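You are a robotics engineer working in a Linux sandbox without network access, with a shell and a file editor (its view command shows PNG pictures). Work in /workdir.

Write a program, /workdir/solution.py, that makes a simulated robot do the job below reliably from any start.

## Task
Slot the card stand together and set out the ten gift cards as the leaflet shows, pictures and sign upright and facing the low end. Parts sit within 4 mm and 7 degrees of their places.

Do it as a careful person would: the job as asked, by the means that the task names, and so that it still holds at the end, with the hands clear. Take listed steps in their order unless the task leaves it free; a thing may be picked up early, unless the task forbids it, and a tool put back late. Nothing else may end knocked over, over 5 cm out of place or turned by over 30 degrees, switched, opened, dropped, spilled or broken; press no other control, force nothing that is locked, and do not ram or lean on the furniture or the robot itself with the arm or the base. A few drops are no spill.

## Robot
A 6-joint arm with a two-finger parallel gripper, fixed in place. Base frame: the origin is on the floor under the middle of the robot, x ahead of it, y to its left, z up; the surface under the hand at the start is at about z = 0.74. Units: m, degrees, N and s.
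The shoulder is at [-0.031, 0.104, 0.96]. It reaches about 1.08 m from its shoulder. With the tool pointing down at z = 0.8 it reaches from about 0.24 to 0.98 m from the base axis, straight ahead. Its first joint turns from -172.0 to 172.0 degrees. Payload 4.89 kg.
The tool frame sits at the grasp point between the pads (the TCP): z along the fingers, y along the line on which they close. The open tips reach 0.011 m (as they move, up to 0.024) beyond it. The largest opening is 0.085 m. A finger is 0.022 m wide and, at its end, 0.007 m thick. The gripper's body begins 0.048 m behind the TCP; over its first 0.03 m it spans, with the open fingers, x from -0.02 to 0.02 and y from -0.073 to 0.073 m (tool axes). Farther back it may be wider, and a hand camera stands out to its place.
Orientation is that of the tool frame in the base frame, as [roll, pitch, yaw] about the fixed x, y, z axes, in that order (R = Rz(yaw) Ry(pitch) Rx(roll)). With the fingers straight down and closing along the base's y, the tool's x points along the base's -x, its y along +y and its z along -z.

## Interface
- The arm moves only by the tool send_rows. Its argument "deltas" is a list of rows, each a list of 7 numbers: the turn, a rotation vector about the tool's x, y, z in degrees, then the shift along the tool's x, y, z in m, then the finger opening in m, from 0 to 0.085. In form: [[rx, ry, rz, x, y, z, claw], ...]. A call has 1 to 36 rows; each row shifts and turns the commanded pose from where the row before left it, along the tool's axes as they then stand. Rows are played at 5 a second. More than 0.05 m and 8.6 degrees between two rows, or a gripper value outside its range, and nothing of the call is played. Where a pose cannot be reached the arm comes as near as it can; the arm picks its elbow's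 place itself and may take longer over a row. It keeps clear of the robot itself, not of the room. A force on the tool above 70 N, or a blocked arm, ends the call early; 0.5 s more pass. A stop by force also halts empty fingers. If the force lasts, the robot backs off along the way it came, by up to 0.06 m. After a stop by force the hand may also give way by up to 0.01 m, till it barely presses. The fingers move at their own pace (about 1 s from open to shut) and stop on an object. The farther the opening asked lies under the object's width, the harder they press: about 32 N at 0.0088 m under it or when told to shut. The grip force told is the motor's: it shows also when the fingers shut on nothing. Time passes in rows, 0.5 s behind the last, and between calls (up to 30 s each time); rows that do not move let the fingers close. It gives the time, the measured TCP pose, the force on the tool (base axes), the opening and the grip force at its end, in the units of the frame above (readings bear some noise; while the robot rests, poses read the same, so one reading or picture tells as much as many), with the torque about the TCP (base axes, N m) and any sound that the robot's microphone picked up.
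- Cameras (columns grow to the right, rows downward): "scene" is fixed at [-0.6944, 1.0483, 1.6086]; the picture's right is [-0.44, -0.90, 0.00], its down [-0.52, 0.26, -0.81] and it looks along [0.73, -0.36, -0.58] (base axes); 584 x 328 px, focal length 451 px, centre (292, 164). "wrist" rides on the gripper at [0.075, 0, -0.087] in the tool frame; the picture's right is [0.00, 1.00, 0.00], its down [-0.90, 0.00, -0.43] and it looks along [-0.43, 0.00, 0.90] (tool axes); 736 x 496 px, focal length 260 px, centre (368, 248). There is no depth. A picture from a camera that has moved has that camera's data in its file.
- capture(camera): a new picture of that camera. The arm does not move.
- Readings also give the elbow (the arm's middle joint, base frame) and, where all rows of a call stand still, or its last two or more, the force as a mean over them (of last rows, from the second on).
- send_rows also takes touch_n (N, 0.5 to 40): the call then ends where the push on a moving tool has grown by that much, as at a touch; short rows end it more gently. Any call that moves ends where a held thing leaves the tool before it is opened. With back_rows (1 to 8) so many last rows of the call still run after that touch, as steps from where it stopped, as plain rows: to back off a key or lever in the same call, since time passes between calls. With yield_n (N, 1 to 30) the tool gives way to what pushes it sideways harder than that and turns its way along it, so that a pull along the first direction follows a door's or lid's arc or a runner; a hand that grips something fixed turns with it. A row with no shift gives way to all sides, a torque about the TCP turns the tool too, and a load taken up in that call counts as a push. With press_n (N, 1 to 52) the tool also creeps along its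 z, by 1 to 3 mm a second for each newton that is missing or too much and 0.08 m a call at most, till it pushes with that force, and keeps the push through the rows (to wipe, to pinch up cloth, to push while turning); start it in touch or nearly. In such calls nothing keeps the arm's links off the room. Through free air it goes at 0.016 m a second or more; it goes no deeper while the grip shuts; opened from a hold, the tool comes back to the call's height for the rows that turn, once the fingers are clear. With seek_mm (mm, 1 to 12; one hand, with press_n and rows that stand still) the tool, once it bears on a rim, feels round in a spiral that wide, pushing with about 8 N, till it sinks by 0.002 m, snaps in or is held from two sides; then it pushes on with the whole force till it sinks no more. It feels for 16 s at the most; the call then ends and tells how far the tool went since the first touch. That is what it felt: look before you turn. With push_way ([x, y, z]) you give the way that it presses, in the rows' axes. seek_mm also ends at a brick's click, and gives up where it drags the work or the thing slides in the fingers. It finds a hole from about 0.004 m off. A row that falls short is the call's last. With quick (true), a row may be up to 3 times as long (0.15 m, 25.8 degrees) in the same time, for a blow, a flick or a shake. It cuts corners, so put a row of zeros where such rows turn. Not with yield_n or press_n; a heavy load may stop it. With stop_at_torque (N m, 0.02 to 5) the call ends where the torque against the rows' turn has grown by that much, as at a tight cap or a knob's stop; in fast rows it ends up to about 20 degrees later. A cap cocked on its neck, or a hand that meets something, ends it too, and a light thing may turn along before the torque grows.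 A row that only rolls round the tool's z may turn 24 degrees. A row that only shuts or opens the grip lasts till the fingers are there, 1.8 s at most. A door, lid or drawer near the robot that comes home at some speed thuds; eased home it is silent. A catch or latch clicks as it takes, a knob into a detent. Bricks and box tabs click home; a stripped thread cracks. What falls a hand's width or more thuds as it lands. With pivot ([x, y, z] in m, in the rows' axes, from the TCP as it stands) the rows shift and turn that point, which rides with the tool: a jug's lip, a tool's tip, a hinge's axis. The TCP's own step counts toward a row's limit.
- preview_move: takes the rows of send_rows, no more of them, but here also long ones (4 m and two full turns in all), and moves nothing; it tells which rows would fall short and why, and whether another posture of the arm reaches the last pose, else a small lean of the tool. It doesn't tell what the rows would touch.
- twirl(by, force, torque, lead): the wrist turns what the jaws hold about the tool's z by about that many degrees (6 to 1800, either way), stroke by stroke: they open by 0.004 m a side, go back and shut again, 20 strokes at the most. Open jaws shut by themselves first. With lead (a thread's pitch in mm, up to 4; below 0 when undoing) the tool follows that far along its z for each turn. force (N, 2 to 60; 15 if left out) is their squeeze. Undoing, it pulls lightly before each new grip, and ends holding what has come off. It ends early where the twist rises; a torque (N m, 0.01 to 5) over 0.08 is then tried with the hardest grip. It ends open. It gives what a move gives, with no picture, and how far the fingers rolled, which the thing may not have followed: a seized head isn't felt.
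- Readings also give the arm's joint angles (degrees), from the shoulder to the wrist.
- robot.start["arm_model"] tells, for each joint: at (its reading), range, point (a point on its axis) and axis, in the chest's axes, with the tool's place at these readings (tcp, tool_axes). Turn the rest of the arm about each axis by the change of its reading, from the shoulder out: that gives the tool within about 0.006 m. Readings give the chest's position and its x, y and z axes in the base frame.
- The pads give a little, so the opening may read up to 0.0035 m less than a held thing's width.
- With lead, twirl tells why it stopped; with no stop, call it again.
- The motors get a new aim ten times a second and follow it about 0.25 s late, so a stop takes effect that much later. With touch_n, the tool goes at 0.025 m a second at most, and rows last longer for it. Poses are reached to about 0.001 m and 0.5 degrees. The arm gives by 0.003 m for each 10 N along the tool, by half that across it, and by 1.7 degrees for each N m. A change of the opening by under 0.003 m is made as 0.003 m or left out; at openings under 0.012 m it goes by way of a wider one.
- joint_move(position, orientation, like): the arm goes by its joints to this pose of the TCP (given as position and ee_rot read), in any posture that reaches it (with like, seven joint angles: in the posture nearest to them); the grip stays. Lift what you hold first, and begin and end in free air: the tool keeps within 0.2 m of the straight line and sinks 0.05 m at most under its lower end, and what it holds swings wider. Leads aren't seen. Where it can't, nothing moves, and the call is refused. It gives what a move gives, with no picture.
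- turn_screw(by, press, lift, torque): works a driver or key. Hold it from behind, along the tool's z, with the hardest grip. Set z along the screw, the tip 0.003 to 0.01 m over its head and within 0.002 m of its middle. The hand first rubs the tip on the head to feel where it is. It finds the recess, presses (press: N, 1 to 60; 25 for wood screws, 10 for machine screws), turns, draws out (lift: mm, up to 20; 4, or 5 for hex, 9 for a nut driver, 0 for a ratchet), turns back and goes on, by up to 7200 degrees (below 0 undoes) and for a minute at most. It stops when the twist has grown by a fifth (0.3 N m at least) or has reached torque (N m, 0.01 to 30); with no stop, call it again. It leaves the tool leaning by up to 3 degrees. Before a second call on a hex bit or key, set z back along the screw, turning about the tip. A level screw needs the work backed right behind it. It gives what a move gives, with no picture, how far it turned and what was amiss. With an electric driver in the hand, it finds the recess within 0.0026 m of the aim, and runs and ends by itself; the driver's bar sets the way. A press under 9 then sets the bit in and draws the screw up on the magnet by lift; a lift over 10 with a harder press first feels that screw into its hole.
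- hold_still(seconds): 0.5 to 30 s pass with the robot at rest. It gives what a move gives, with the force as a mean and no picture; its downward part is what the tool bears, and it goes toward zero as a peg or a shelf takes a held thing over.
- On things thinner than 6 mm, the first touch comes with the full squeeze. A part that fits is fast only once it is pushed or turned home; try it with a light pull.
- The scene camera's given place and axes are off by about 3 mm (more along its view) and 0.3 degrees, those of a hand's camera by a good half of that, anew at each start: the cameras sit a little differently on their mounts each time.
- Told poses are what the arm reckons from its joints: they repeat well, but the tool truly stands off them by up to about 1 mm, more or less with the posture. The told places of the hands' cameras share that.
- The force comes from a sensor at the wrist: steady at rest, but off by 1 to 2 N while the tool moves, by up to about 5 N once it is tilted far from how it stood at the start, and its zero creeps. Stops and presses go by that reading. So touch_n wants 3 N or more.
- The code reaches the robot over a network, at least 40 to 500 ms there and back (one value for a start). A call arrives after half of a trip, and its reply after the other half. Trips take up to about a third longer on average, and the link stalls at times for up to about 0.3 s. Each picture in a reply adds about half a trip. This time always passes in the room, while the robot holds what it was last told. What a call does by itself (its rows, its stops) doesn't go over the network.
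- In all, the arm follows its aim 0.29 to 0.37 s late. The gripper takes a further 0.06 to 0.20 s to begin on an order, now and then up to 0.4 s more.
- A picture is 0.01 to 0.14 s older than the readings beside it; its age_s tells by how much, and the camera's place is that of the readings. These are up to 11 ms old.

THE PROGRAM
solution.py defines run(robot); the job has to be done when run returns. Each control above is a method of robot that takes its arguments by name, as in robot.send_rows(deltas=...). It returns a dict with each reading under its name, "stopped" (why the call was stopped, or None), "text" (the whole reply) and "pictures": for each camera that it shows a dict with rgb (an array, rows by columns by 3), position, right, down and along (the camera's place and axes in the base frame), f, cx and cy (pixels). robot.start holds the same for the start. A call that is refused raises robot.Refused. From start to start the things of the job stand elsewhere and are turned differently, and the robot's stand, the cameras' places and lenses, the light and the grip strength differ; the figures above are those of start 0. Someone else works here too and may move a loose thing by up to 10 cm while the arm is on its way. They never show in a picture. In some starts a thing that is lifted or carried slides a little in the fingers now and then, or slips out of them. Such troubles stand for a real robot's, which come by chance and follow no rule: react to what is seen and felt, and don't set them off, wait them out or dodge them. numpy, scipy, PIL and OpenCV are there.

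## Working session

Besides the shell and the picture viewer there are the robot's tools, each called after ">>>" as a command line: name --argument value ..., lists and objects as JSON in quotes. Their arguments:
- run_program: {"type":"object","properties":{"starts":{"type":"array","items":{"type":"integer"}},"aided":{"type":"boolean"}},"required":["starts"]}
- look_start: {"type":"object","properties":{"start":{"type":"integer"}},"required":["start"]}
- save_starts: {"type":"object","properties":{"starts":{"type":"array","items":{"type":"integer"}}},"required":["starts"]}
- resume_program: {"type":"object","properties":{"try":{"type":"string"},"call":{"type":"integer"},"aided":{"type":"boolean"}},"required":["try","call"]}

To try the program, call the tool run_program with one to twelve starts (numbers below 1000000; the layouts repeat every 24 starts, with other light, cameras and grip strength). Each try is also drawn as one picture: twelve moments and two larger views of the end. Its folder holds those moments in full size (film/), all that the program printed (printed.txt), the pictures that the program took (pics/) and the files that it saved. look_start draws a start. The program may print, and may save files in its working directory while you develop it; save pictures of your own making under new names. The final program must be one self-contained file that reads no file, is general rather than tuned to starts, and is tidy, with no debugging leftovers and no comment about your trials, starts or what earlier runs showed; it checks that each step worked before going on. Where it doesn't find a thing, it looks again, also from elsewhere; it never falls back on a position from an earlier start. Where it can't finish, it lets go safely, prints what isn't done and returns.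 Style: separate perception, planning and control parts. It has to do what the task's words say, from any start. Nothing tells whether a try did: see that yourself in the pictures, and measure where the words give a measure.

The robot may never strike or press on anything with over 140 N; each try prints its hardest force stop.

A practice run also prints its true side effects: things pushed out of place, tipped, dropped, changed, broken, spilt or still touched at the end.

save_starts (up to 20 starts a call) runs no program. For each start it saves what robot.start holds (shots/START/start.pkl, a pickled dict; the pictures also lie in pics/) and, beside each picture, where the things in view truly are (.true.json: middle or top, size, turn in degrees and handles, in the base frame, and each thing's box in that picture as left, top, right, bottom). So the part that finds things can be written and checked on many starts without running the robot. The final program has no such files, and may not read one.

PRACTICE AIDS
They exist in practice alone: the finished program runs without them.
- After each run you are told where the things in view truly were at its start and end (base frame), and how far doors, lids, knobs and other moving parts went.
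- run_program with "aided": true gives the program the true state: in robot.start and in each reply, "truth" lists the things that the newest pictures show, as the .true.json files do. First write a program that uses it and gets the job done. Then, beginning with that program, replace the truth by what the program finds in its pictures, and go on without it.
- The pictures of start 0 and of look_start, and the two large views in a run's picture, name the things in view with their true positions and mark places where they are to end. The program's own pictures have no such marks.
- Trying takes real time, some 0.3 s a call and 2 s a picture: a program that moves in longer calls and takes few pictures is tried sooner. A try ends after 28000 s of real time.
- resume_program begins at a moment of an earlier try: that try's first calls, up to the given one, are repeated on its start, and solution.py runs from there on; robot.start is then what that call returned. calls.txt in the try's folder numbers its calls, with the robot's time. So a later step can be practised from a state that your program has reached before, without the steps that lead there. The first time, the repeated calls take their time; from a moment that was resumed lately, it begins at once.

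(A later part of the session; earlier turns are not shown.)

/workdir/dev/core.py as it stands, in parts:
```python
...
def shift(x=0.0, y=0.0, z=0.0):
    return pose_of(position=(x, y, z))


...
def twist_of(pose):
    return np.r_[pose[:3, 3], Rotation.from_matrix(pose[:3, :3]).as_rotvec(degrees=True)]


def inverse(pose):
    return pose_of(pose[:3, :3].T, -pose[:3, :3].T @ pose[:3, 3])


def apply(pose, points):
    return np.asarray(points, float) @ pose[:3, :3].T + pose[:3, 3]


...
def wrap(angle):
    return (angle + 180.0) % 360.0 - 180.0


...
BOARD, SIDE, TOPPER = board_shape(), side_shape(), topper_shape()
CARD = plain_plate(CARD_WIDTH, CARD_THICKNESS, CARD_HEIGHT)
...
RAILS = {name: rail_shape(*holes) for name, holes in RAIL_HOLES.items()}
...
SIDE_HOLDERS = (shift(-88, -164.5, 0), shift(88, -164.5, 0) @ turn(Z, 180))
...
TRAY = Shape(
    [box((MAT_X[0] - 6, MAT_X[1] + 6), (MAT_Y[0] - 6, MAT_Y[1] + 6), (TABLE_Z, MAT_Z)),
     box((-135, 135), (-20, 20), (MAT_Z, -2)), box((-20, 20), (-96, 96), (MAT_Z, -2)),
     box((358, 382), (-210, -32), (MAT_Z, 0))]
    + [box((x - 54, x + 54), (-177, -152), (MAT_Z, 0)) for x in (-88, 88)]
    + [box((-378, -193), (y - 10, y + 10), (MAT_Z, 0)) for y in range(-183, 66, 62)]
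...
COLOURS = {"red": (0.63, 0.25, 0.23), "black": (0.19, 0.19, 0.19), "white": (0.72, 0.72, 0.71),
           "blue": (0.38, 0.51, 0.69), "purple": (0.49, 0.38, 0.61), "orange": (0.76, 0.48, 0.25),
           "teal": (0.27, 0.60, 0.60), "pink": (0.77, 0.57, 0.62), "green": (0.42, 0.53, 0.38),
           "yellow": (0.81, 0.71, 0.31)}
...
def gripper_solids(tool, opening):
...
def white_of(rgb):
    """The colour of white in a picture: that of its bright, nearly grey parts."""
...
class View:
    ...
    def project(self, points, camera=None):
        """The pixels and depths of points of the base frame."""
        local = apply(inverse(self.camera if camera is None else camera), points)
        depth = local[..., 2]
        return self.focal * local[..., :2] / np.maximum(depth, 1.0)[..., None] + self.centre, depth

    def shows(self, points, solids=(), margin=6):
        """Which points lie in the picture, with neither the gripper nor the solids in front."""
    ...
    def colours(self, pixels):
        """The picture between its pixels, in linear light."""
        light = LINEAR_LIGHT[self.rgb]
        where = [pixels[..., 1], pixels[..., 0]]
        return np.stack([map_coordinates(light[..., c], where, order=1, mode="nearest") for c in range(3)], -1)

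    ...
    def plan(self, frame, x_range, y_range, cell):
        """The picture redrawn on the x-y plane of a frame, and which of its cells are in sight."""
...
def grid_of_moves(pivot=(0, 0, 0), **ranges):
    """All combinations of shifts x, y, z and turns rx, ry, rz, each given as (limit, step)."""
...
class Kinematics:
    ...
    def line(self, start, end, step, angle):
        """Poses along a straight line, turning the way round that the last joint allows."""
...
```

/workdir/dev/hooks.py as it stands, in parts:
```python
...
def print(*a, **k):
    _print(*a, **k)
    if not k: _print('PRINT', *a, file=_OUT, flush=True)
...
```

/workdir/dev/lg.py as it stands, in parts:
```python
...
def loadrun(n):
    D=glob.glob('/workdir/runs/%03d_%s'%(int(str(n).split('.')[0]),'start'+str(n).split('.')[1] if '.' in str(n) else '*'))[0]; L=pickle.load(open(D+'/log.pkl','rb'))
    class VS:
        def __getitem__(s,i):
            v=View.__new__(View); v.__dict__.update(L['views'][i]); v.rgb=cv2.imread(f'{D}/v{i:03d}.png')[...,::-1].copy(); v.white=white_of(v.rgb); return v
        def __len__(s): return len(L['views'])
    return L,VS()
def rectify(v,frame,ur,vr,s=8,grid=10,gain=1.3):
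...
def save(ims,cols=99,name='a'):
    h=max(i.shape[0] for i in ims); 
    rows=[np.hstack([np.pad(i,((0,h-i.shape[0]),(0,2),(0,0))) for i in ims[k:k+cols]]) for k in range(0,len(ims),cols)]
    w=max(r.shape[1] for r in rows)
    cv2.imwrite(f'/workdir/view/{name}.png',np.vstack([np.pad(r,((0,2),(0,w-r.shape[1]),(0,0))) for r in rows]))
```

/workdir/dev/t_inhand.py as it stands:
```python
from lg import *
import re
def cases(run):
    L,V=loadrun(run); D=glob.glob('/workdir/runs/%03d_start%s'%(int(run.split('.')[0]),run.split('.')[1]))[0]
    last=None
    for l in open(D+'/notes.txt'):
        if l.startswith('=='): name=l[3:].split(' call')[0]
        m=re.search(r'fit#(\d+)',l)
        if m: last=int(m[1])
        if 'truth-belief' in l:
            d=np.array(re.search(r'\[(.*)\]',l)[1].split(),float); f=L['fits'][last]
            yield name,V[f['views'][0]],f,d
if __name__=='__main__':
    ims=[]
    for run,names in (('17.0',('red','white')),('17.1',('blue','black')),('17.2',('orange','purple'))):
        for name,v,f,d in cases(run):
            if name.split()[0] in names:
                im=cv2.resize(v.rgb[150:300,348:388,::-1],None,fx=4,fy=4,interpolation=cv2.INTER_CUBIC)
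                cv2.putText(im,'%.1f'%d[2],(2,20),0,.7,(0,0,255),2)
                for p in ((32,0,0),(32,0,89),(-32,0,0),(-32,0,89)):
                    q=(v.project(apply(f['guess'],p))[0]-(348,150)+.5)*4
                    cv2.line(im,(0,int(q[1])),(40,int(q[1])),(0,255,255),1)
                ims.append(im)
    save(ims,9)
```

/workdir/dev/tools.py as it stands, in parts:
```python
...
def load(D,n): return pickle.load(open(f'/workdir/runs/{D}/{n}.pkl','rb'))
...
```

View /workdir/view/a.png

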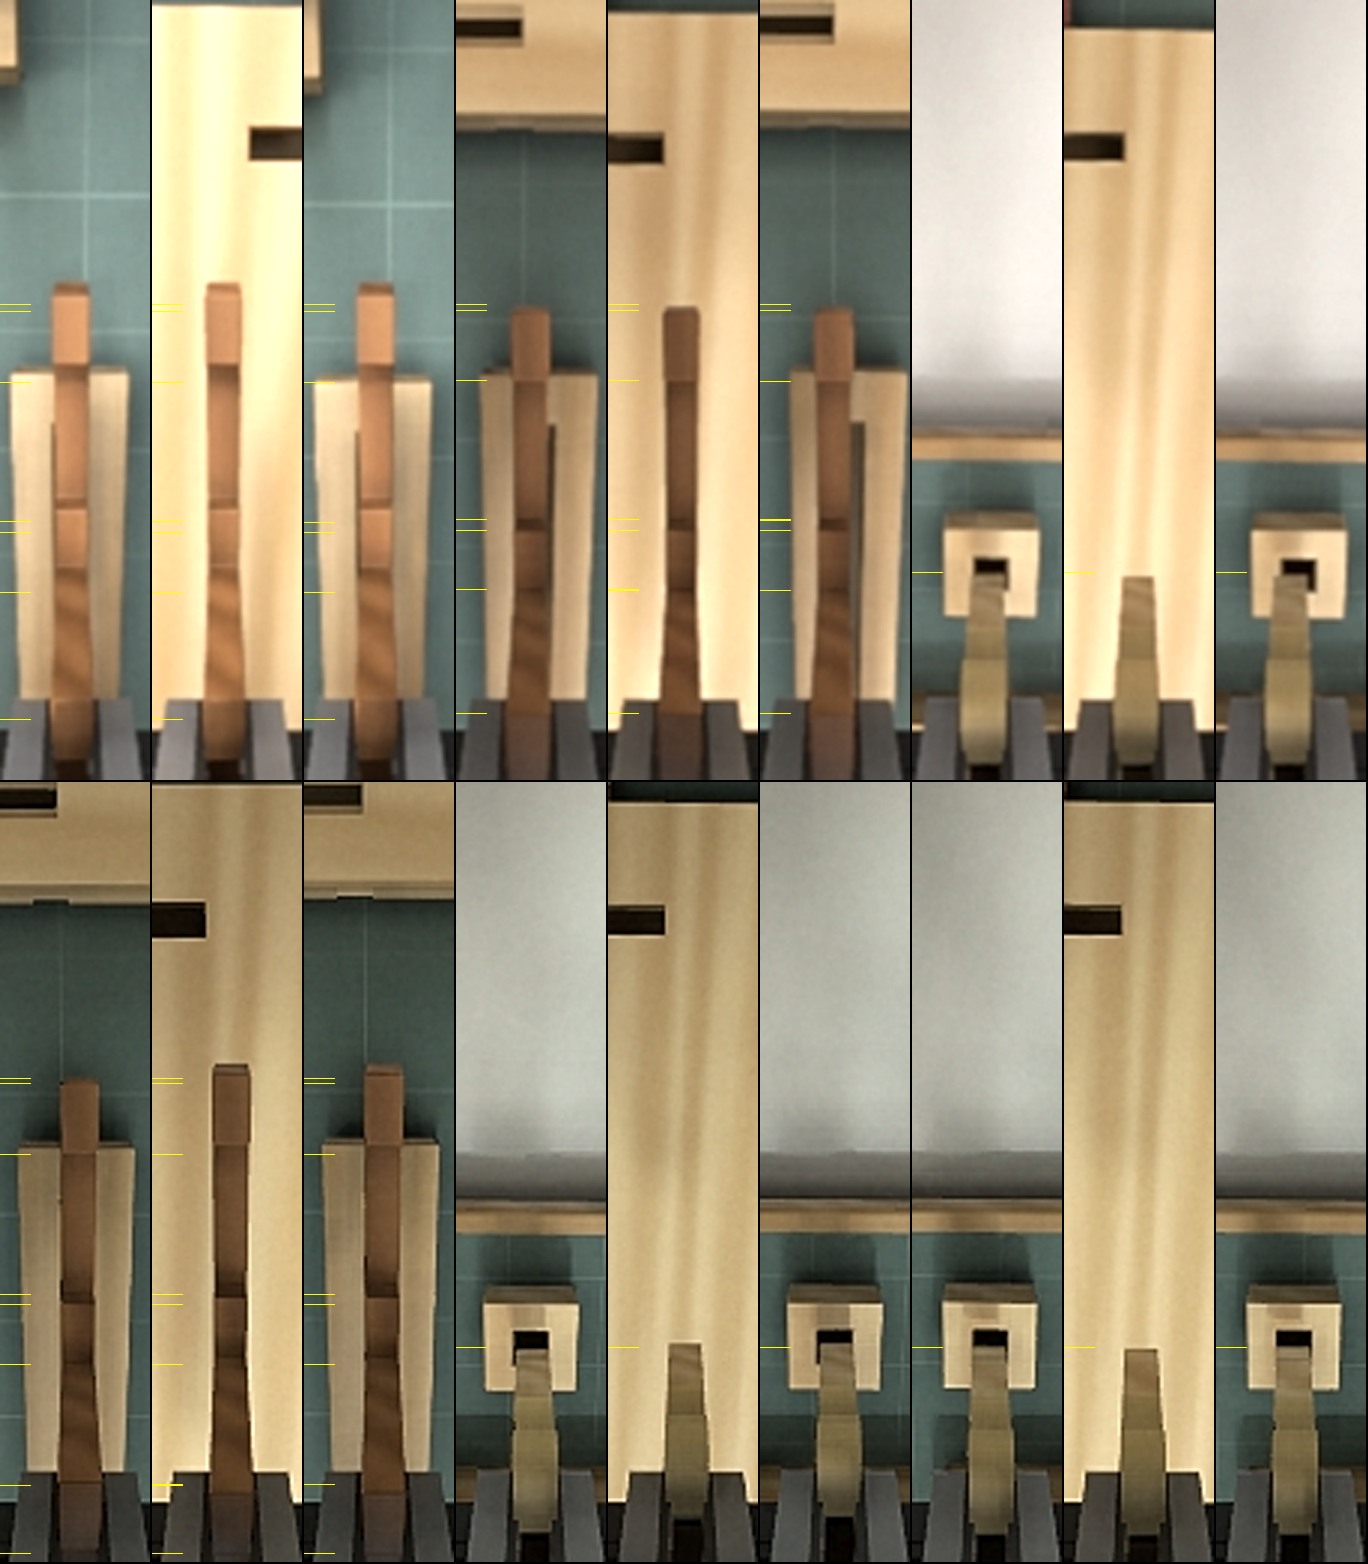

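```bash
cd /workdir/dev && cat > t_inhand3.py <<'E'
from t_inhand import *
def corners_fit(v,shape,guess,pivot,moves):
    cross=[e for e in shape.edges if abs(e[0][1]-e[1][1])>1]
    pts=np.array([(np.array(e[0])+e[1])/2 for e in cross])
    pts=pts[v.shows(apply(guess,pts),[(guess,shape.boxes)])]
    # profile along the middle column
    a,b=v.project(apply(guess,[(-100,0,0),(100,0,0)]))[0]
    rows=np.arange(0,300,0.25); cols=a[0]+(rows-a[1])*(b[0]-a[0])/(b[1]-a[1])
    prof=np.log(v.colours(np.stack([cols[:,None]+np.arange(-3,3.1),rows[:,None]+np.zeros(7)],-1)).mean(1)+0.004)
    slope=np.linalg.norm(gaussian_filter1d(prof,3,axis=0,order=1),axis=1)*4
    merit=slope/(slope+0.15)
    R=v.project(np.stack([apply(guess@m,pts) for m in moves]))[0][...,1]
    sc=np.interp(R,rows,merit).mean(1)
    return moves[sc.argmax()],sc.max(),len(pts)
pivot=(-3,0,44)
moves=grid_of_moves(pivot,x=(1.5,.25),z=(14,.25),ry=(8,.25)); moves=[m for m in moves if apply(m,pivot)[2]<45.1]
for run in ['17.%d'%s for s in (0,1,2,4,5,7,8,9)]:
    for name,v,f,d in cases(run):
        if 'side' in name:
            m,sc,n=corners_fit(v,SIDE,f['guess'],pivot,moves)
            print(run,name,'truth',d,'move',twist_of(shift(*-np.array(pivot))@m@shift(*pivot))[[0,2,4]],'tab',apply(m,(0,0,-8.5))[[0,2]],round(sc,2),n)
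E
python3 t_inhand3.py
```

```text
17.0 left side truth [ 1.66 -1.06 -8.83] move [-0.  -8.5  5. ] tab [ -4.59 -17.06] 0.56 11
17.0 left side truth [-0.38 -0.8  -9.23] move [-0.5 -7.5  4.5] tab [ -4.63 -16.07] 0.55 11
17.0 left side truth [-0.3  -0.67 -9.9 ] move [-0.25 -8.25  4.75] tab [ -4.61 -16.82] 0.56 11
17.0 right side truth [ 0.59  1.32 -0.28] move [ 0.25 -1.    0.25] tab [ 0.02 -9.51] 0.54 11
17.0 right side truth [ 0.65  0.91 -0.51] move [ 0.75 -2.25  1.  ] tab [ -0.17 -10.79] 0.58 11
17.0 right side truth [ 1.14  0.62 -0.67] move [ 0.5  -1.75  0.5 ] tab [  0.04 -10.27] 0.54 11
17.1 left side truth [-0.67 -0.95  0.38] move [-0.25  0.5   0.25] tab [-0.48 -8.01] 0.52 11
17.1 left side truth [-1.11 -0.61 -0.01] move [0.   0.25 0.5 ] tab [-0.46 -8.27] 0.52 11
17.1 left side truth [-0.67 -0.38  0.36] move [-0.25  0.75  0.25] tab [-0.48 -7.76] 0.52 11
17.1 right side truth [0.58 0.51 0.54] move [1.   0.25 0.5 ] tab [ 0.54 -8.27] 0.44 11
17.1 right side truth [0.36 0.26 0.06] move [ 0.25  1.   -0.75] tab [ 0.94 -7.46] 0.45 11
17.1 right side truth [ 1.57 -0.15  0.51] move [0.75 0.5  0.25] tab [ 0.52 -8.01] 0.45 11
17.2 left side truth [ 0.45  0.73 -0.09] move [-0.75  0.5  -0.75] tab [-0.06 -7.96] 0.67 11
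17.2 left side truth [-0.17  0.71  0.24] move [-0.75  0.75 -1.  ] tab [ 0.17 -7.69] 0.66 11
17.2 left side truth [0.14 1.04 0.45] move [-0.75  0.75 -0.75] tab [-0.06 -7.71] 0.68 11
17.2 right side truth [-0.01  0.25  0.24] move [-0.25  0.75 -0.5 ] tab [ 0.21 -7.72] 0.53 11
17.2 right side truth [-0.03  0.33  0.91] move [-0.25  0.25 -0.25] tab [-0.02 -8.24] 0.54 11
17.2 right side truth [ 0.05 -0.53  0.27] move [-0.25  0.75 -0.5 ] tab [ 0.21 -7.72] 0.54 11
17.4 left side truth [ 0.3   0.98 -0.1 ] move [-1.5  -0.25 -4.  ] tab [ 2.15 -8.41] 0.5 11
17.4 left side truth [ 0.35  0.3  -0.27] move [-0.25  1.   -0.25] tab [-0.02 -7.49] 0.49 11
17.4 left side truth [ 0.71  0.47 -0.44] move [-0.25  0.75 -0.25] tab [-0.02 -7.74] 0.5 11
17.4 right side truth [-0.38 -0.31  0.63] move [ 0.   -1.5  -0.25] tab [ 0.23 -9.99] 0.48 11
17.4 right side truth [-0.16 -0.7  -0.05] move [-0.75  0.5  -1.5 ] tab [ 0.62 -7.9 ] 0.52 11
17.4 right side truth [-0.16 -0.34  0.5 ] move [ 0.   -1.25 -0.5 ] tab [ 0.46 -9.72] 0.5 11
17.5 left side truth [-1.08 -0.41  0.19] move [-0.75  0.75 -0.75] tab [-0.06 -7.71] 0.6 11
17.5 left side truth [-0.56  0.07 -0.03] move [-0.75  0.75 -0.75] tab [-0.06 -7.71] 0.59 11
17.5 left side truth [-0.72  0.27 -0.53] move [-0.75  0.75 -0.75] tab [-0.06 -7.71] 0.6 11
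17.5 right side truth [ 0.53 -0.09  0.  ] move [ 1.   -2.25  2.  ] tab [ -0.83 -10.82] 0.53 11
17.5 right side truth [0.41 0.07 0.46] move [-0.25  0.75 -0.25] tab [-0.02 -7.74] 0.57 11
17.5 right side truth [ 0.31 -0.33  0.51] move [ 1.25 -3.    2.25] tab [ -0.81 -11.58] 0.54 11
17.7 left side truth [-0.52  0.56 -0.23] move [-1.    0.    0.25] tab [-1.23 -8.51] 0.64 11
17.7 left side truth [-0.54 -0.11  0.2 ] move [-1.    0.25  0.25] tab [-1.23 -8.26] 0.6 11
17.7 left side truth [-0.76  0.02  0.2 ] move [-0.75 -0.25  0.5 ] tab [-1.21 -8.77] 0.63 11
17.7 right side truth [ 1.    0.81 -0.23] move [ 1.   -2.5   1.75] tab [ -0.6  -11.07] 0.51 11
17.7 right side truth [ 0.97 -0.32  0.13] move [-0.5   0.75 -0.75] tab [ 0.19 -7.71] 0.56 11
17.7 right side truth [1.01 0.27 0.53] move [ 0.   -1.    0.25] tab [-0.23 -9.51] 0.55 11
17.8 left side truth [ 1.08  0.05 -2.83] move [-0.25  1.   -0.25] tab [-0.02 -7.49] 0.55 11
17.8 left side truth [ 0.6  -0.36 -2.05] move [ 1.5  -3.5   2.25] tab [ -0.56 -12.08] 0.53 11
17.8 left side truth [ 1.25 -0.32 -1.93] move [-0.25  1.   -0.25] tab [-0.02 -7.49] 0.53 11
17.8 right side truth [-1.07 -0.31 -1.74] move [-0.5   0.25 -0.75] tab [ 0.19 -8.21] 0.5 11
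17.8 right side truth [ 0.68 -0.15 -3.55] move [-0.5   0.    2.75] tab [-3.02 -8.58] 0.5 11
17.8 right side truth [ 0.63 -0.21 -2.7 ] move [-0.75  0.75  2.25] tab [-2.81 -7.83] 0.47 11
17.9 left side truth [ 0.42  0.81 -0.19] move [-1.    1.   -1.25] tab [ 0.14 -7.42] 0.65 11
17.9 left side truth [ 0.33  0.59 -0.13] move [-0.75  0.5  -1.25] tab [ 0.39 -7.92] 0.65 11
17.9 left side truth [0.47 1.12 0.29] move [-0.75  0.5  -1.  ] tab [ 0.17 -7.94] 0.65 11
17.9 right side truth [ 0.11 -1.03  0.9 ] move [-0.25 -1.    0.  ] tab [-0.25 -9.5 ] 0.54 11
17.9 right side truth [ 0.06 -1.36  1.09] move [-0.75  0.25 -1.  ] tab [ 0.17 -8.19] 0.57 11
17.9 right side truth [ 0.61 -1.3   0.8 ] move [ 0.   -1.75  0.5 ] tab [ -0.46 -10.27] 0.5 11
```

```bash
cd /workdir/dev && cat > t_col.py <<'E'
from lg import *
import time
def render(view, solids, step=2):
    h,w=view.rgb.shape[:2]
    u,v=np.meshgrid(np.arange(0,w,step),np.arange(0,h,step))
    rays=np.stack([(u-view.centre[0])/view.focal,(v-view.centre[1])/view.focal,np.ones_like(u,float)],-1)
    depth=np.full(u.shape,np.inf); owner=np.full(u.shape,-1); k=0
    for pose,boxes in solids:
        local=inverse(pose)@view.camera
        for b in boxes:
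            px,d=view.project(apply(pose,list(itertools.product(*b.T))))
            k+=1
            if d.max()<1: continue
            lo,hi=(np.clip(px.min(0)/step,0,None).astype(int),np.clip(px.max(0)/step+2,0,9999).astype(int)) if d.min()>1 else ((0,0),(w,h))
            win=np.s_[lo[1]:hi[1],lo[0]:hi[0]]
            r=rays[win]@local[:3,:3].T+1e-9
            n,f=(b[0]-local[:3,3])/r,(b[1]-local[:3,3])/r
            e,l=np.minimum(n,f).max(-1),np.maximum(n,f).min(-1)
            hit=(e<l)&(e>0)&(e<depth[win])
            depth[win][hit]=e[hit]; owner[win][hit]=k-1
    return depth,owner
if __name__=='__main__':
  for run in ('17.2','17.9','17.4'):
    L,V=loadrun(run)
    for f in L['fits'][3::4]:
        v=V[f['views'][0]]; sh=globals().get(f['shape']) or RAILS[f['shape']]
        sol=f['solids']+[(f['pose'],sh.boxes)]+gripper_solids(v.tool,v.opening)
        t=time.time(); d,o=render(v,sol); t=time.time()-t
        im=v.rgb[::2,::2].astype(float)
        er=lambda m:cv2.erode(m.astype(np.uint8),np.ones((5,5)))>0
        mat=im[er(o==0)]; wood=im[er(o==len(TRAY.boxes))]
        med=lambda a:np.median(a,0) if len(a)>50 else np.full(3,np.nan)
        lc=lambda c:np.log(c[[0,2]]/c[1])
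        print(run,v.index,'%.2f'%t,'white',v.white,lc(v.white),'mat',med(mat),lc(med(mat)),'board',med(wood),lc(med(wood)))
E
python3 t_col.py
```

```text
17.2 7 0.05 white [217. 209. 202.] [ 0.04 -0.03] mat [82. 91. 85.] [-0.1  -0.07] board [189. 158. 116.] [ 0.18 -0.31]
17.2 7 0.05 white [217. 209. 202.] [ 0.04 -0.03] mat [82. 91. 85.] [-0.1  -0.07] board [189. 158. 116.] [ 0.18 -0.31]
17.2 8 0.06 white [181. 174. 167.] [ 0.04 -0.04] mat [87. 98. 91.] [-0.12 -0.07] board [208. 176. 137.] [ 0.17 -0.25]
17.2 9 0.10 white [145. 139. 131.] [ 0.04 -0.06] mat [108. 124. 117.] [-0.14 -0.06] board [229. 191. 144.] [ 0.18 -0.28]
17.2 13 0.13 white [112.  125.  117.5] [-0.11 -0.06] mat [ 92. 105.  99.] [-0.13 -0.06] board [218. 182. 139.] [ 0.18 -0.27]
17.2 17 0.05 white [217. 208. 200.] [ 0.04 -0.04] mat [75. 83. 68.] [-0.1 -0.2] board [nan nan nan] [nan nan]
17.2 21 0.05 white [198. 190. 183.] [ 0.04 -0.04] mat [70. 79. 64.] [-0.12 -0.21] board [nan nan nan] [nan nan]
17.2 27 0.15 white [221. 213. 204.] [ 0.04 -0.04] mat [ 90. 103.  98.] [-0.13 -0.05] board [160. 132.  97.] [ 0.19 -0.31]
17.2 33 0.32 white [235. 228. 222.] [ 0.03 -0.03] mat [76. 86. 82.] [-0.12 -0.05] board [nan nan nan] [nan nan]
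17.2 37 0.19 white [240. 231. 222.] [ 0.04 -0.04] mat [104. 118. 111.] [-0.13 -0.06] board [191. 131.  97.] [ 0.38 -0.3 ]
17.2 41 0.20 white [135. 132. 125.] [ 0.02 -0.05] mat [ 95. 108. 102.] [-0.13 -0.06] board [215. 176. 130.] [ 0.2 -0.3]
17.2 45 0.30 white [256. 254. 246.] [ 0.01 -0.03] mat [86. 98. 92.] [-0.13 -0.06] board [nan nan nan] [nan nan]
17.2 49 0.16 white [233. 225. 217.] [ 0.03 -0.04] mat [102. 116. 110.] [-0.13 -0.05] board [211. 153. 123.] [ 0.32 -0.22]
17.9 7 0.05 white [216. 217. 212.] [-0.   -0.02] mat [81. 96. 90.] [-0.17 -0.06] board [189. 169. 126.] [ 0.11 -0.29]
17.9 7 0.04 white [216. 217. 212.] [-0.   -0.02] mat [81. 96. 90.] [-0.17 -0.06] board [189. 169. 126.] [ 0.11 -0.29]
17.9 8 0.05 white [169. 172. 168.] [-0.02 -0.02] mat [81. 97. 92.] [-0.18 -0.05] board [193. 174. 137.] [ 0.1  -0.24]
17.9 9 0.18 white [131. 135. 129.] [-0.03 -0.05] mat [ 97. 119. 114.] [-0.2  -0.04] board [211. 187. 142.] [ 0.12 -0.28]
17.9 13 0.11 white [136. 136. 127.] [ 0.   -0.07] mat [ 89. 109. 103.] [-0.2  -0.06] board [211. 188. 145.] [ 0.12 -0.26]
17.9 17 0.05 white [190. 194. 189.] [-0.02 -0.03] mat [68. 80. 63.] [-0.16 -0.24] board [nan nan nan] [nan nan]
17.9 21 0.05 white [194. 199. 194.] [-0.03 -0.03] mat [69. 82. 67.] [-0.17 -0.2 ] board [nan nan nan] [nan nan]
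17.9 27 0.17 white [206. 209. 203.] [-0.01 -0.03] mat [ 91. 112. 107.] [-0.21 -0.05] board [161. 142. 105.] [ 0.13 -0.3 ]
17.9 33 0.11 white [197. 199. 193.] [-0.01 -0.03] mat [ 88. 108. 103.] [-0.2  -0.05] board [206. 184. 142.] [ 0.11 -0.26]
17.9 37 0.11 white [181. 184. 178.] [-0.02 -0.03] mat [80. 99. 94.] [-0.21 -0.05] board [189. 169. 130.] [ 0.11 -0.26]
17.9 41 0.12 white [214. 218. 210.] [-0.02 -0.04] mat [ 97. 119. 114.] [-0.2  -0.04] board [225. 201. 156.] [ 0.11 -0.25]
17.9 45 0.12 white [197. 199. 193.] [-0.01 -0.03] mat [ 88. 108. 103.] [-0.2  -0.05] board [206. 184. 142.] [ 0.11 -0.26]
17.9 51 0.19 white [198. 202. 196.] [-0.02 -0.03] mat [ 88. 108. 104.] [-0.2  -0.04] board [191. 168. 125.] [ 0.13 -0.3 ]
17.4 7 0.04 white [189. 191. 181.] [-0.01 -0.05] mat [68. 81. 72.] [-0.17 -0.12] board [155. 137.  97.] [ 0.12 -0.35]
17.4 7 0.04 white [189. 191. 181.] [-0.01 -0.05] mat [68. 81. 72.] [-0.17 -0.12] board [155. 137.  97.] [ 0.12 -0.35]
17.4 8 0.05 white [147. 149. 138.] [-0.01 -0.08] mat [71. 86. 77.] [-0.19 -0.11] board [172. 153. 115.] [ 0.12 -0.29]
17.4 9 0.11 white [129. 127. 117.] [ 0.02 -0.08] mat [77. 95. 86.] [-0.21 -0.1 ] board [164. 145. 104.] [ 0.12 -0.33]
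17.4 13 0.15 white [149. 147. 136.] [ 0.01 -0.08] mat [75. 91. 83.] [-0.19 -0.09] board [181. 161. 117.] [ 0.12 -0.32]
17.4 17 0.05 white [156. 158. 147.] [-0.01 -0.07] mat [63. 72. 60.] [-0.13 -0.18] board [nan nan nan] [nan nan]
17.4 21 0.05 white [173. 175. 163.] [-0.01 -0.07] mat [69. 81. 69.] [-0.16 -0.16] board [nan nan nan] [nan nan]
17.4 27 0.16 white [175. 178. 168.] [-0.02 -0.06] mat [68. 83. 75.] [-0.2 -0.1] board [125. 109.  76.] [ 0.14 -0.36]
17.4 31 0.28 white [208. 213. 204.] [-0.02 -0.04] mat [69. 84. 76.] [-0.2 -0.1] board [nan nan nan] [nan nan]
17.4 37 0.15 white [201. 205. 192.] [-0.02 -0.07] mat [81. 98. 89.] [-0.19 -0.1 ] board [148. 129.  90.] [ 0.14 -0.36]
17.4 41 0.17 white [137. 135. 123.] [ 0.01 -0.09] mat [73. 89. 82.] [-0.2  -0.08] board [174. 152. 109.] [ 0.14 -0.33]
17.4 45 0.24 white [205. 209. 199.] [-0.02 -0.05] mat [66. 80. 73.] [-0.19 -0.09] board [nan nan nan] [nan nan]
17.4 49 0.27 white [178. 182. 171.] [-0.02 -0.06] mat [78. 96. 88.] [-0.21 -0.09] board [173. 151. 111.] [ 0.14 -0.31]
```

```bash
cd /workdir/dev && cat > t_col2.py <<'E'
from t_col import *
import re,ast
from collections import defaultdict
data=defaultdict(list)
for s in (0,2,4,5,7,8,9):
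    L,V=loadrun('17.%d'%s)
    names=[ast.literal_eval(re.search(r'(\[.*\])',l)[1]) for l in open(f'../runs/017_start{s}/notes.txt') if l.startswith('cards')][0]
    cf=[f for f in L['fits'] if f['shape']=='CARD'][:10]; kit=cf[0]['solids'][0][0]
    white=white_of(np.vstack([V[i].rgb for i in (2,3,4,5,6,7)])); 
    print(s,white,[V[i].white.round().tolist() for i in (1,2,7)])
    sol=[(f['pose'],CARD.boxes) for f in cf]+[(kit,TRAY.boxes[:1]),(kit,TRAY.boxes[6:11]),(kit,BOARD.boxes)]+[(kit@h,SIDE.boxes) for h in SIDE_HOLDERS]
    lab=names+['mat']+['wood']*6+['side']*20
    for i in [2,5,7]+list(range(27,34)):
        v=V[i]
        if v.tool is None: continue
        d,o=render(v,sol+gripper_solids(v.tool,v.opening+2))
        im=cv2.GaussianBlur(v.rgb,(0,0),0.8)[::2,::2]/white
        for k in range(len(lab)):
            m=cv2.erode((o==k).astype(np.uint8),np.ones((3,3)))>0
            if m.sum()>30: c=im[m]; data[lab[k]].append(c[np.random.randint(len(c),size=150)])
pickle.dump(dict(data),open('/tmp/cols.pkl','wb'))
img=np.full((900,1500,3),255,np.uint8)
for k,c in data.items():
    c=np.concatenate(c); l=np.log(c+0.03); a,b,g=l[:,0]-l[:,1],l[:,2]-l[:,1],l.mean(1)
    print(k,np.median(c,0),'a',np.percentile(a,[10,50,90]),'b',np.percentile(b,[10,50,90]),'br',np.exp(np.percentile(g,[5,50,95])))
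    col=tuple(int(x) for x in (np.array(COLOURS.get(k,{'mat':(0,.4,.3),'wood':(.8,.7,.5),'side':(.4,.2,0)}.get(k)))[::-1]*255))
    for x,y,z in zip(a[:4000],b[:4000],g):
        cv2.circle(img,(int(400+x*420),int(350-y*420)),1,col,-1)
        cv2.circle(img,(int(1150+x*300),int(100-z*280)),1,col,-1)
cv2.imwrite('../view/a.png',img)
E
python3 t_col2.py
```

```text
0 [190. 183. 176.] [[154.0, 148.0, 143.0], [184.0, 179.0, 173.0], [213.0, 207.0, 201.0]]
2 [214. 205. 196.] [[220.0, 211.0, 203.0], [228.0, 219.0, 210.0], [217.0, 209.0, 202.0]]
4 [166. 167. 156.] [[145.0, 147.0, 137.0], [164.0, 166.0, 154.0], [189.0, 191.0, 181.0]]
5 [226. 219. 198.] [[200.0, 194.0, 177.0], [214.0, 205.0, 185.0], [237.0, 230.0, 212.0]]
7 [173. 169. 159.] [[196.0, 193.0, 185.0], [176.0, 172.0, 163.0], [205.0, 201.0, 193.0]]
8 [160. 160. 150.] [[146.0, 146.0, 136.0], [167.0, 167.0, 157.0], [204.0, 205.0, 196.0]]
9 [186. 188. 183.] [[194.0, 198.0, 193.0], [193.0, 196.0, 191.0], [216.0, 217.0, 212.0]]
blue [0.31 0.43 0.55] a [-0.34 -0.3  -0.04] b [0.06 0.23 0.27] br [0.35 0.45 0.86]
green [0.4  0.49 0.36] a [-0.24 -0.2   0.06] b [-0.34 -0.29 -0.18] br [0.27 0.44 0.75]
white [0.74 0.71 0.69] a [-0.01  0.04  0.12] b [-0.08 -0.02  0.01] br [0.5  0.74 1.  ]
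red [0.67 0.34 0.3 ] a [0.13 0.6  0.9 ] b [-0.23 -0.1  -0.03] br [0.3  0.44 0.77]
orange [0.81 0.54 0.29] a [0.03 0.41 0.45] b [-0.64 -0.57 -0.03] br [0.44 0.54 0.93]
teal [0.22 0.44 0.42] a [-0.73 -0.62 -0.05] b [-0.08 -0.04 -0.01] br [0.27 0.37 0.92]
purple [0.57 0.46 0.68] a [0.09 0.19 0.29] b [0.13 0.34 0.46] br [0.32 0.6  0.81]
pink [0.86 0.67 0.72] a [0.02 0.26 0.32] b [-0.04  0.06  0.12] br [0.61 0.77 0.98]
yellow [0.87 0.78 0.39] a [0.02 0.11 0.14] b [-0.82 -0.62 -0.03] br [0.51 0.68 0.98]
mat [0.42 0.49 0.48] a [-0.19 -0.17  0.11] b [-0.21 -0.02 -0.  ] br [0.3  0.49 0.68]
wood [0.79 0.7  0.56] a [0.09 0.12 0.15] b [-0.3  -0.23 -0.17] br [0.29 0.71 1.  ]
side [0.46 0.32 0.2 ] a [0.26 0.33 0.37] b [-0.47 -0.38 -0.26] br [0.24 0.34 0.66]
black [0.18 0.17 0.17] a [0.   0.06 0.14] b [-0.22 -0.03  0.02] br [0.14 0.21 0.93]
```

View /workdir/view/a.png

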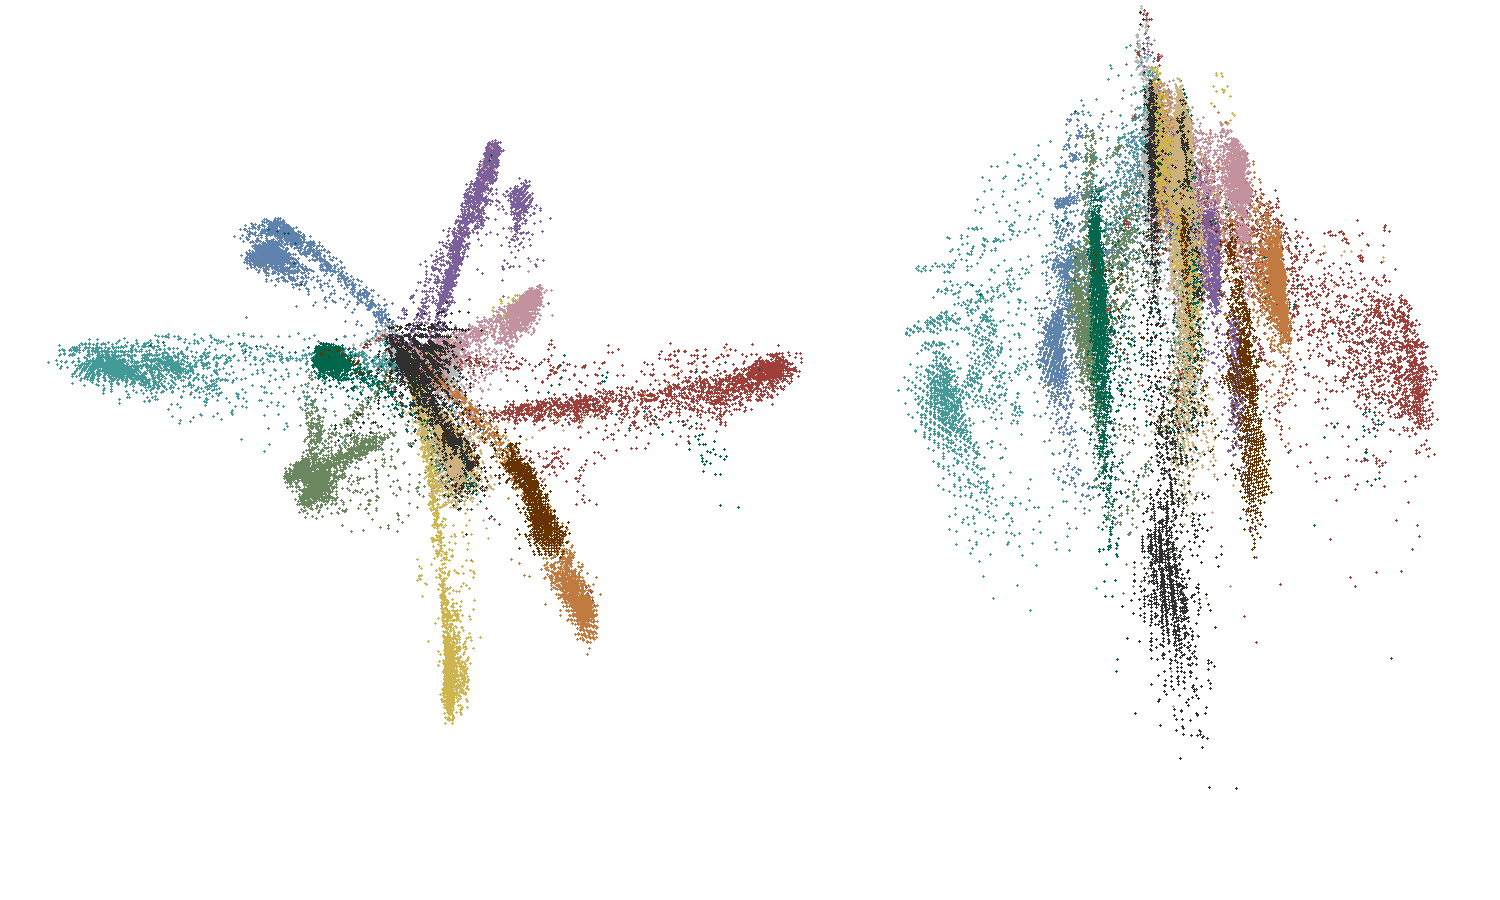

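```bash
cd /workdir/dev && cat leafpos.py; python3 leafpos.py 2>&1 | tail -12; cat > t_faces.py <<'E'
from lg import *
ims=[]
L,V=loadrun('17.7')
for f in L['fits']:
    if f['shape']=='CARD' and 'pivot' not in f['k'] and f['views'][0]>8:
        ims.append(rectify(V[f['views'][0]],f['pose'],(-36,36),(-4,93),s=2.5,grid=0,gain=1.2))
for f in [f for f in L['fits'] if f['shape']=='CARD'][:10]:
    ims.append(rectify(V[f['views'][0]],f['pose'],(-36,36),(-4,93),s=2.5,grid=0,gain=1.2))
save(ims,8)
import json
from collections import Counter
c=Counter()
for s in range(24):
    for g in glob.glob('../shots/%d/pics/*scene*.true.json'%s):
        t=json.load(open(g)); t=t['things'] if isinstance(t,dict) else t
        sg=[x for x in t if 'sign' in x['name']][0]
        for x in t:
            if 'card' in x['name'] or 'side' in x['name']: c[(x['name'][-4:],round(wrap(x['yaw']-sg['yaw']-90)),x.get('tilt'))]+=1
print(c)
E
python3 t_faces.py
```

```text
import pickle,numpy as np
def ray(s,u,v):
    p=pickle.load(open(f'shots/{s}/start.pkl','rb'))['pictures']['scene']
    return p['position'],p['along']+p['right']*(u-p['cx'])/p['f']+p['down']*(v-p['cy'])/p['f']
blue={7:(0.14,0.656),6:(0.07,0.656),1:(0.105,0.692),14:(0.07,0.727)}
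a=np.radians(-45);R=np.array([[np.cos(a),np.sin(a),0],[-np.sin(a),np.cos(a),0],[0,0,1]])
obs={'TL':{7:(930-584,680-656),6:(104,708-656),1:(645-584,181),14:(1262-1168,63)},'TR':{7:(1063-584,740-656),1:(738-584,47),14:(1440-1168,12)},'BR':{7:(1010-584,837-656),1:(803-584,121),14:(1456-1168,119)}}
for k,o in obs.items():
    A=np.zeros((3,3));b=np.zeros(3)
    for s,(u,v) in o.items():
        c,d=ray(s,u,v);c=R@(c-np.array([*blue[s],0]));d=R@d;d/=np.linalg.norm(d)
        M=np.eye(3)-np.outer(d,d);A+=M;b+=M@c
    print(k,np.linalg.solve(A,b).round(3))
Traceback (most recent call last):
  File "/workdir/dev/leafpos.py", line 11, in <module>
    c,d=ray(s,u,v);c=R@(c-np.array([*blue[s],0]));d=R@d;d/=np.linalg.norm(d)
        ~~~^^^^^^^
  File "/workdir/dev/leafpos.py", line 3, in ray
    p=pickle.load(open(f'shots/{s}/start.pkl','rb'))['pictures']['scene']
                  ~~~~^^^^^^^^^^^^^^^^^^^^^^^^^^^^^
FileNotFoundError: [Errno 2] No such file or directory: 'shots/7/start.pkl'
Counter({('card', 0, 3): 231, ('side', -90, 0): 24, ('side', 90, 0): 24, ('card', 0, 4): 9})
```

View /workdir/view/a.png

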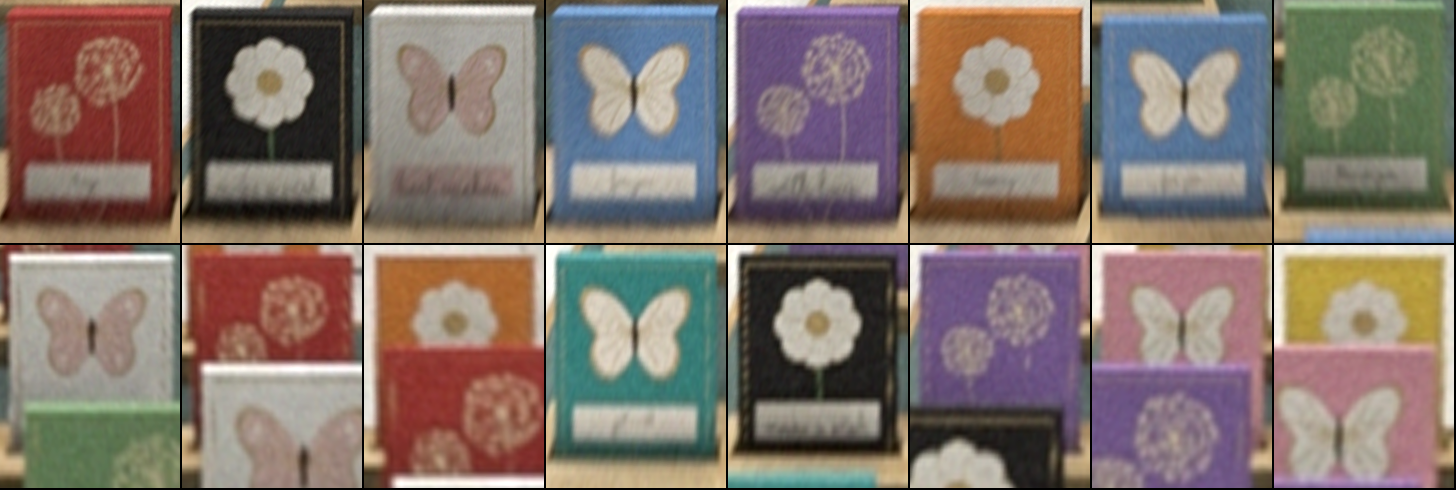

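```bash
cd /workdir && python3 dev/leafpos.py; cd dev; python3 - <<'E'
from lg import *
ims=[]
for run in ('17.2','17.4'):
    L,V=loadrun(run); kit=[f for f in L['fits'] if f['shape']=='CARD'][0]['solids'][0][0]
    v=V[2]
    im,_=v.plan(kit@shift(z=-27),(-450,650),(-300,420),1.5)
    im=np.ascontiguousarray(im[::-1,:,::-1].astype(np.uint8))
    for y in (-220,92,140): r=int((420-y)/1.5); cv2.line(im,(0,r),(800,r),(0,0,255),1)
    for x in (-260,260,600): c=int((x+450)/1.5); cv2.line(im,(c,0),(c,500),(0,0,255),1)
    ims.append(im)
save(ims,2)
E
```

```text
TL [-0.004  0.56   0.969]
TR [0.471 0.529 0.96 ]
BR [0.454 0.403 0.664]
```

View /workdir/view/a.png

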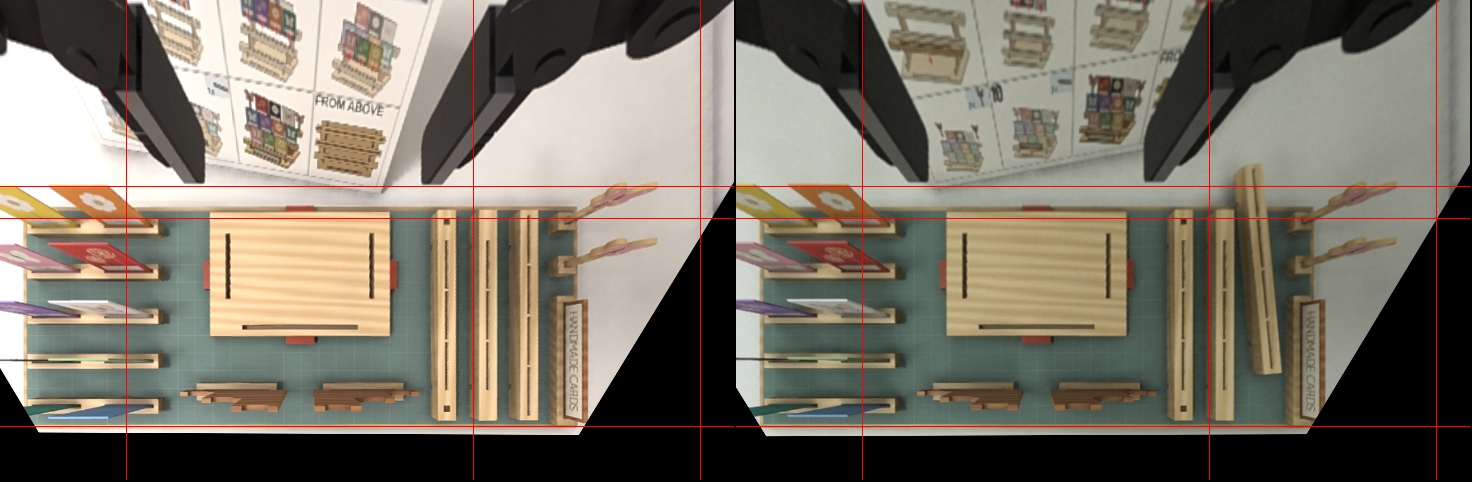

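```bash
cd /workdir && cp -r src src_v1 && grep -h gripped runs/017_start[0458]/notes.txt | awk '{printf "%.1f/%.0f ", $2,$3}'; echo; grep -h -A12 "== sign" runs/015*/notes.txt | cut -c1-190 | head -40; python3 - <<'E'
import pickle,glob
L=pickle.load(open('/workdir/runs/017_start2/log.pkl','rb'))
for n,a,o in L['calls'][104:108]: print(n,o.get('text','')[:900]); print('---')
E
```

```text
6.1/31 6.1/31 6.1/30 6.1/31 1.9/25 1.9/25 1.9/26 1.9/26 1.9/25 1.9/26 5.9/29 5.9/29 5.9/28 5.9/29 2.0/24 2.0/24 2.0/24 2.0/24 2.0/24 2.0/24 6.0/38 6.0/38 6.0/37 6.0/37 2.0/32 2.0/32 2.0/32 2.0/32 2.0/33 2.0/32 6.0/43 6.0/44 6.0/43 6.0/44 1.9/38 1.9/38 1.9/38 1.9/38 1.9/38 1.9/38 
== sign call 435
      fit#39 SIGN v[32] d=[-0.69 -0.38  0.04 -1.57  0.11  0.09] sup=1.00 [(73, 73), (2, 2), (5, 6)]
grasp [-88.5    0.    39.52 163.14  -0.    76.07] 24.0
gripped 6.0 34.4 [-0.6 -0.1 -0.7]
      fit#40 SIGN v[33] d=[-0.8   0.16 -0.27  0.01  0.17  0.13] sup=0.94 [(75, 80), (3, 5), (2, 2)]
      truth-belief [ 0.13  1.17 -0.86] yaw 0.0 tilt 1 believed 1.4
      fit#41 SIGN v[34] d=[-0.71 -0.06 -0.35  0.01  0.2   0.18] sup=0.99 [(79, 80), (3, 4), (2, 2)]
      truth-belief [ 0.69  0.56 -0.91] yaw 0.0 tilt 3 believed 3.0
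      fit#42 BOARD v[34] d=[-0.35 -0.22  0.11 -0.01 -0.01  0.01] sup=0.74 [(49, 66), (8, 8), (0, 0)]
   feel 446 [ 0.73  0.33  7.47  0.01 -0.07 -0.12] aim [-0.06  0.33  6.49] F [0.71 0.14 0.3 ] T [-0.11 -0.12 -0.01]
   feel 447 [ 0.59  0.36  4.97  0.08 -0.07 -0.04] aim [-0.05  0.23  4.01] F [0.28 0.85 0.1 ] T [-0.1 -0.1  0. ]
   feel 448 [ 0.67  0.55  2.44  0.26 -0.18 -0.01] aim [-0.04  0.03  1.52] F [1.63 2.9  1.5 ] T [-0.05 -0.23  0.  ]
   feel 449 [ 0.6   0.5   1.69  0.26 -0.28 -0.  ] aim [-0.03 -0.07 -0.96] F [1.77 2.19 4.1 ] T [-0.04 -0.26  0.02]
send_rows clock: 236.6
position: [0.3353, 0.5887, 0.9247]
ee_rot: [179.8, 0.0, -45.0]
wrist_force: [-1.0, 0.8, 0.0]
mean force: [-0.68, 0.62, 0.03]
torque: [-0.1, -0.13, 0.0]
grip_width: 0.002
grip_force: 22.8
joint angles: [53.0, 25.9, 0.0, 90.6, 116.4, 90.0, -82.0]
elbow: [0.1661, 0.153, 1.3418]
joints allow a turn about the tool's z of: [250.0, -90.0]
chest position: [0.0001, 0.0, 0.96]
chest axes: [[1.0, 0.0, 0.0], [0.0, 1.0, 0.0], [0.0, 0.0, 1.0]]
hardest press of base, trunk or arm so far: 42 N
stops so far: 1
---
capture taken
---
send_rows clock: 239.8
position: [0.2276, 0.7511, 0.8862]
ee_rot: [178.8, 0.0, -45.0]
wrist_force: [0.0, 0.8, 0.6]
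torque: [-0.09, 0.0, 0.0]
grip_width: 0.0
grip_force: 23.4
joint angles: [67.3, 43.9, 0.0, 66.4, 109.2, 89.6, -67.7]
elbow: [0.1669, 0.274, 1.266]
joints allow a turn about the tool's z of: [240.0, -100.0]
chest position: [0.0001, 0.0001, 0.96]
chest axes: [[1.0, 0.0001, 0.0], [-0.0001, 1.0, 0.0], [0.0, 0.0, 1.0]]
hardest press of base, trunk or arm so far: 42 N
stops so far: 1
stopped in row 9: the held thing left the tool; the commanded pose is now the measured one
---
capture taken
---
```

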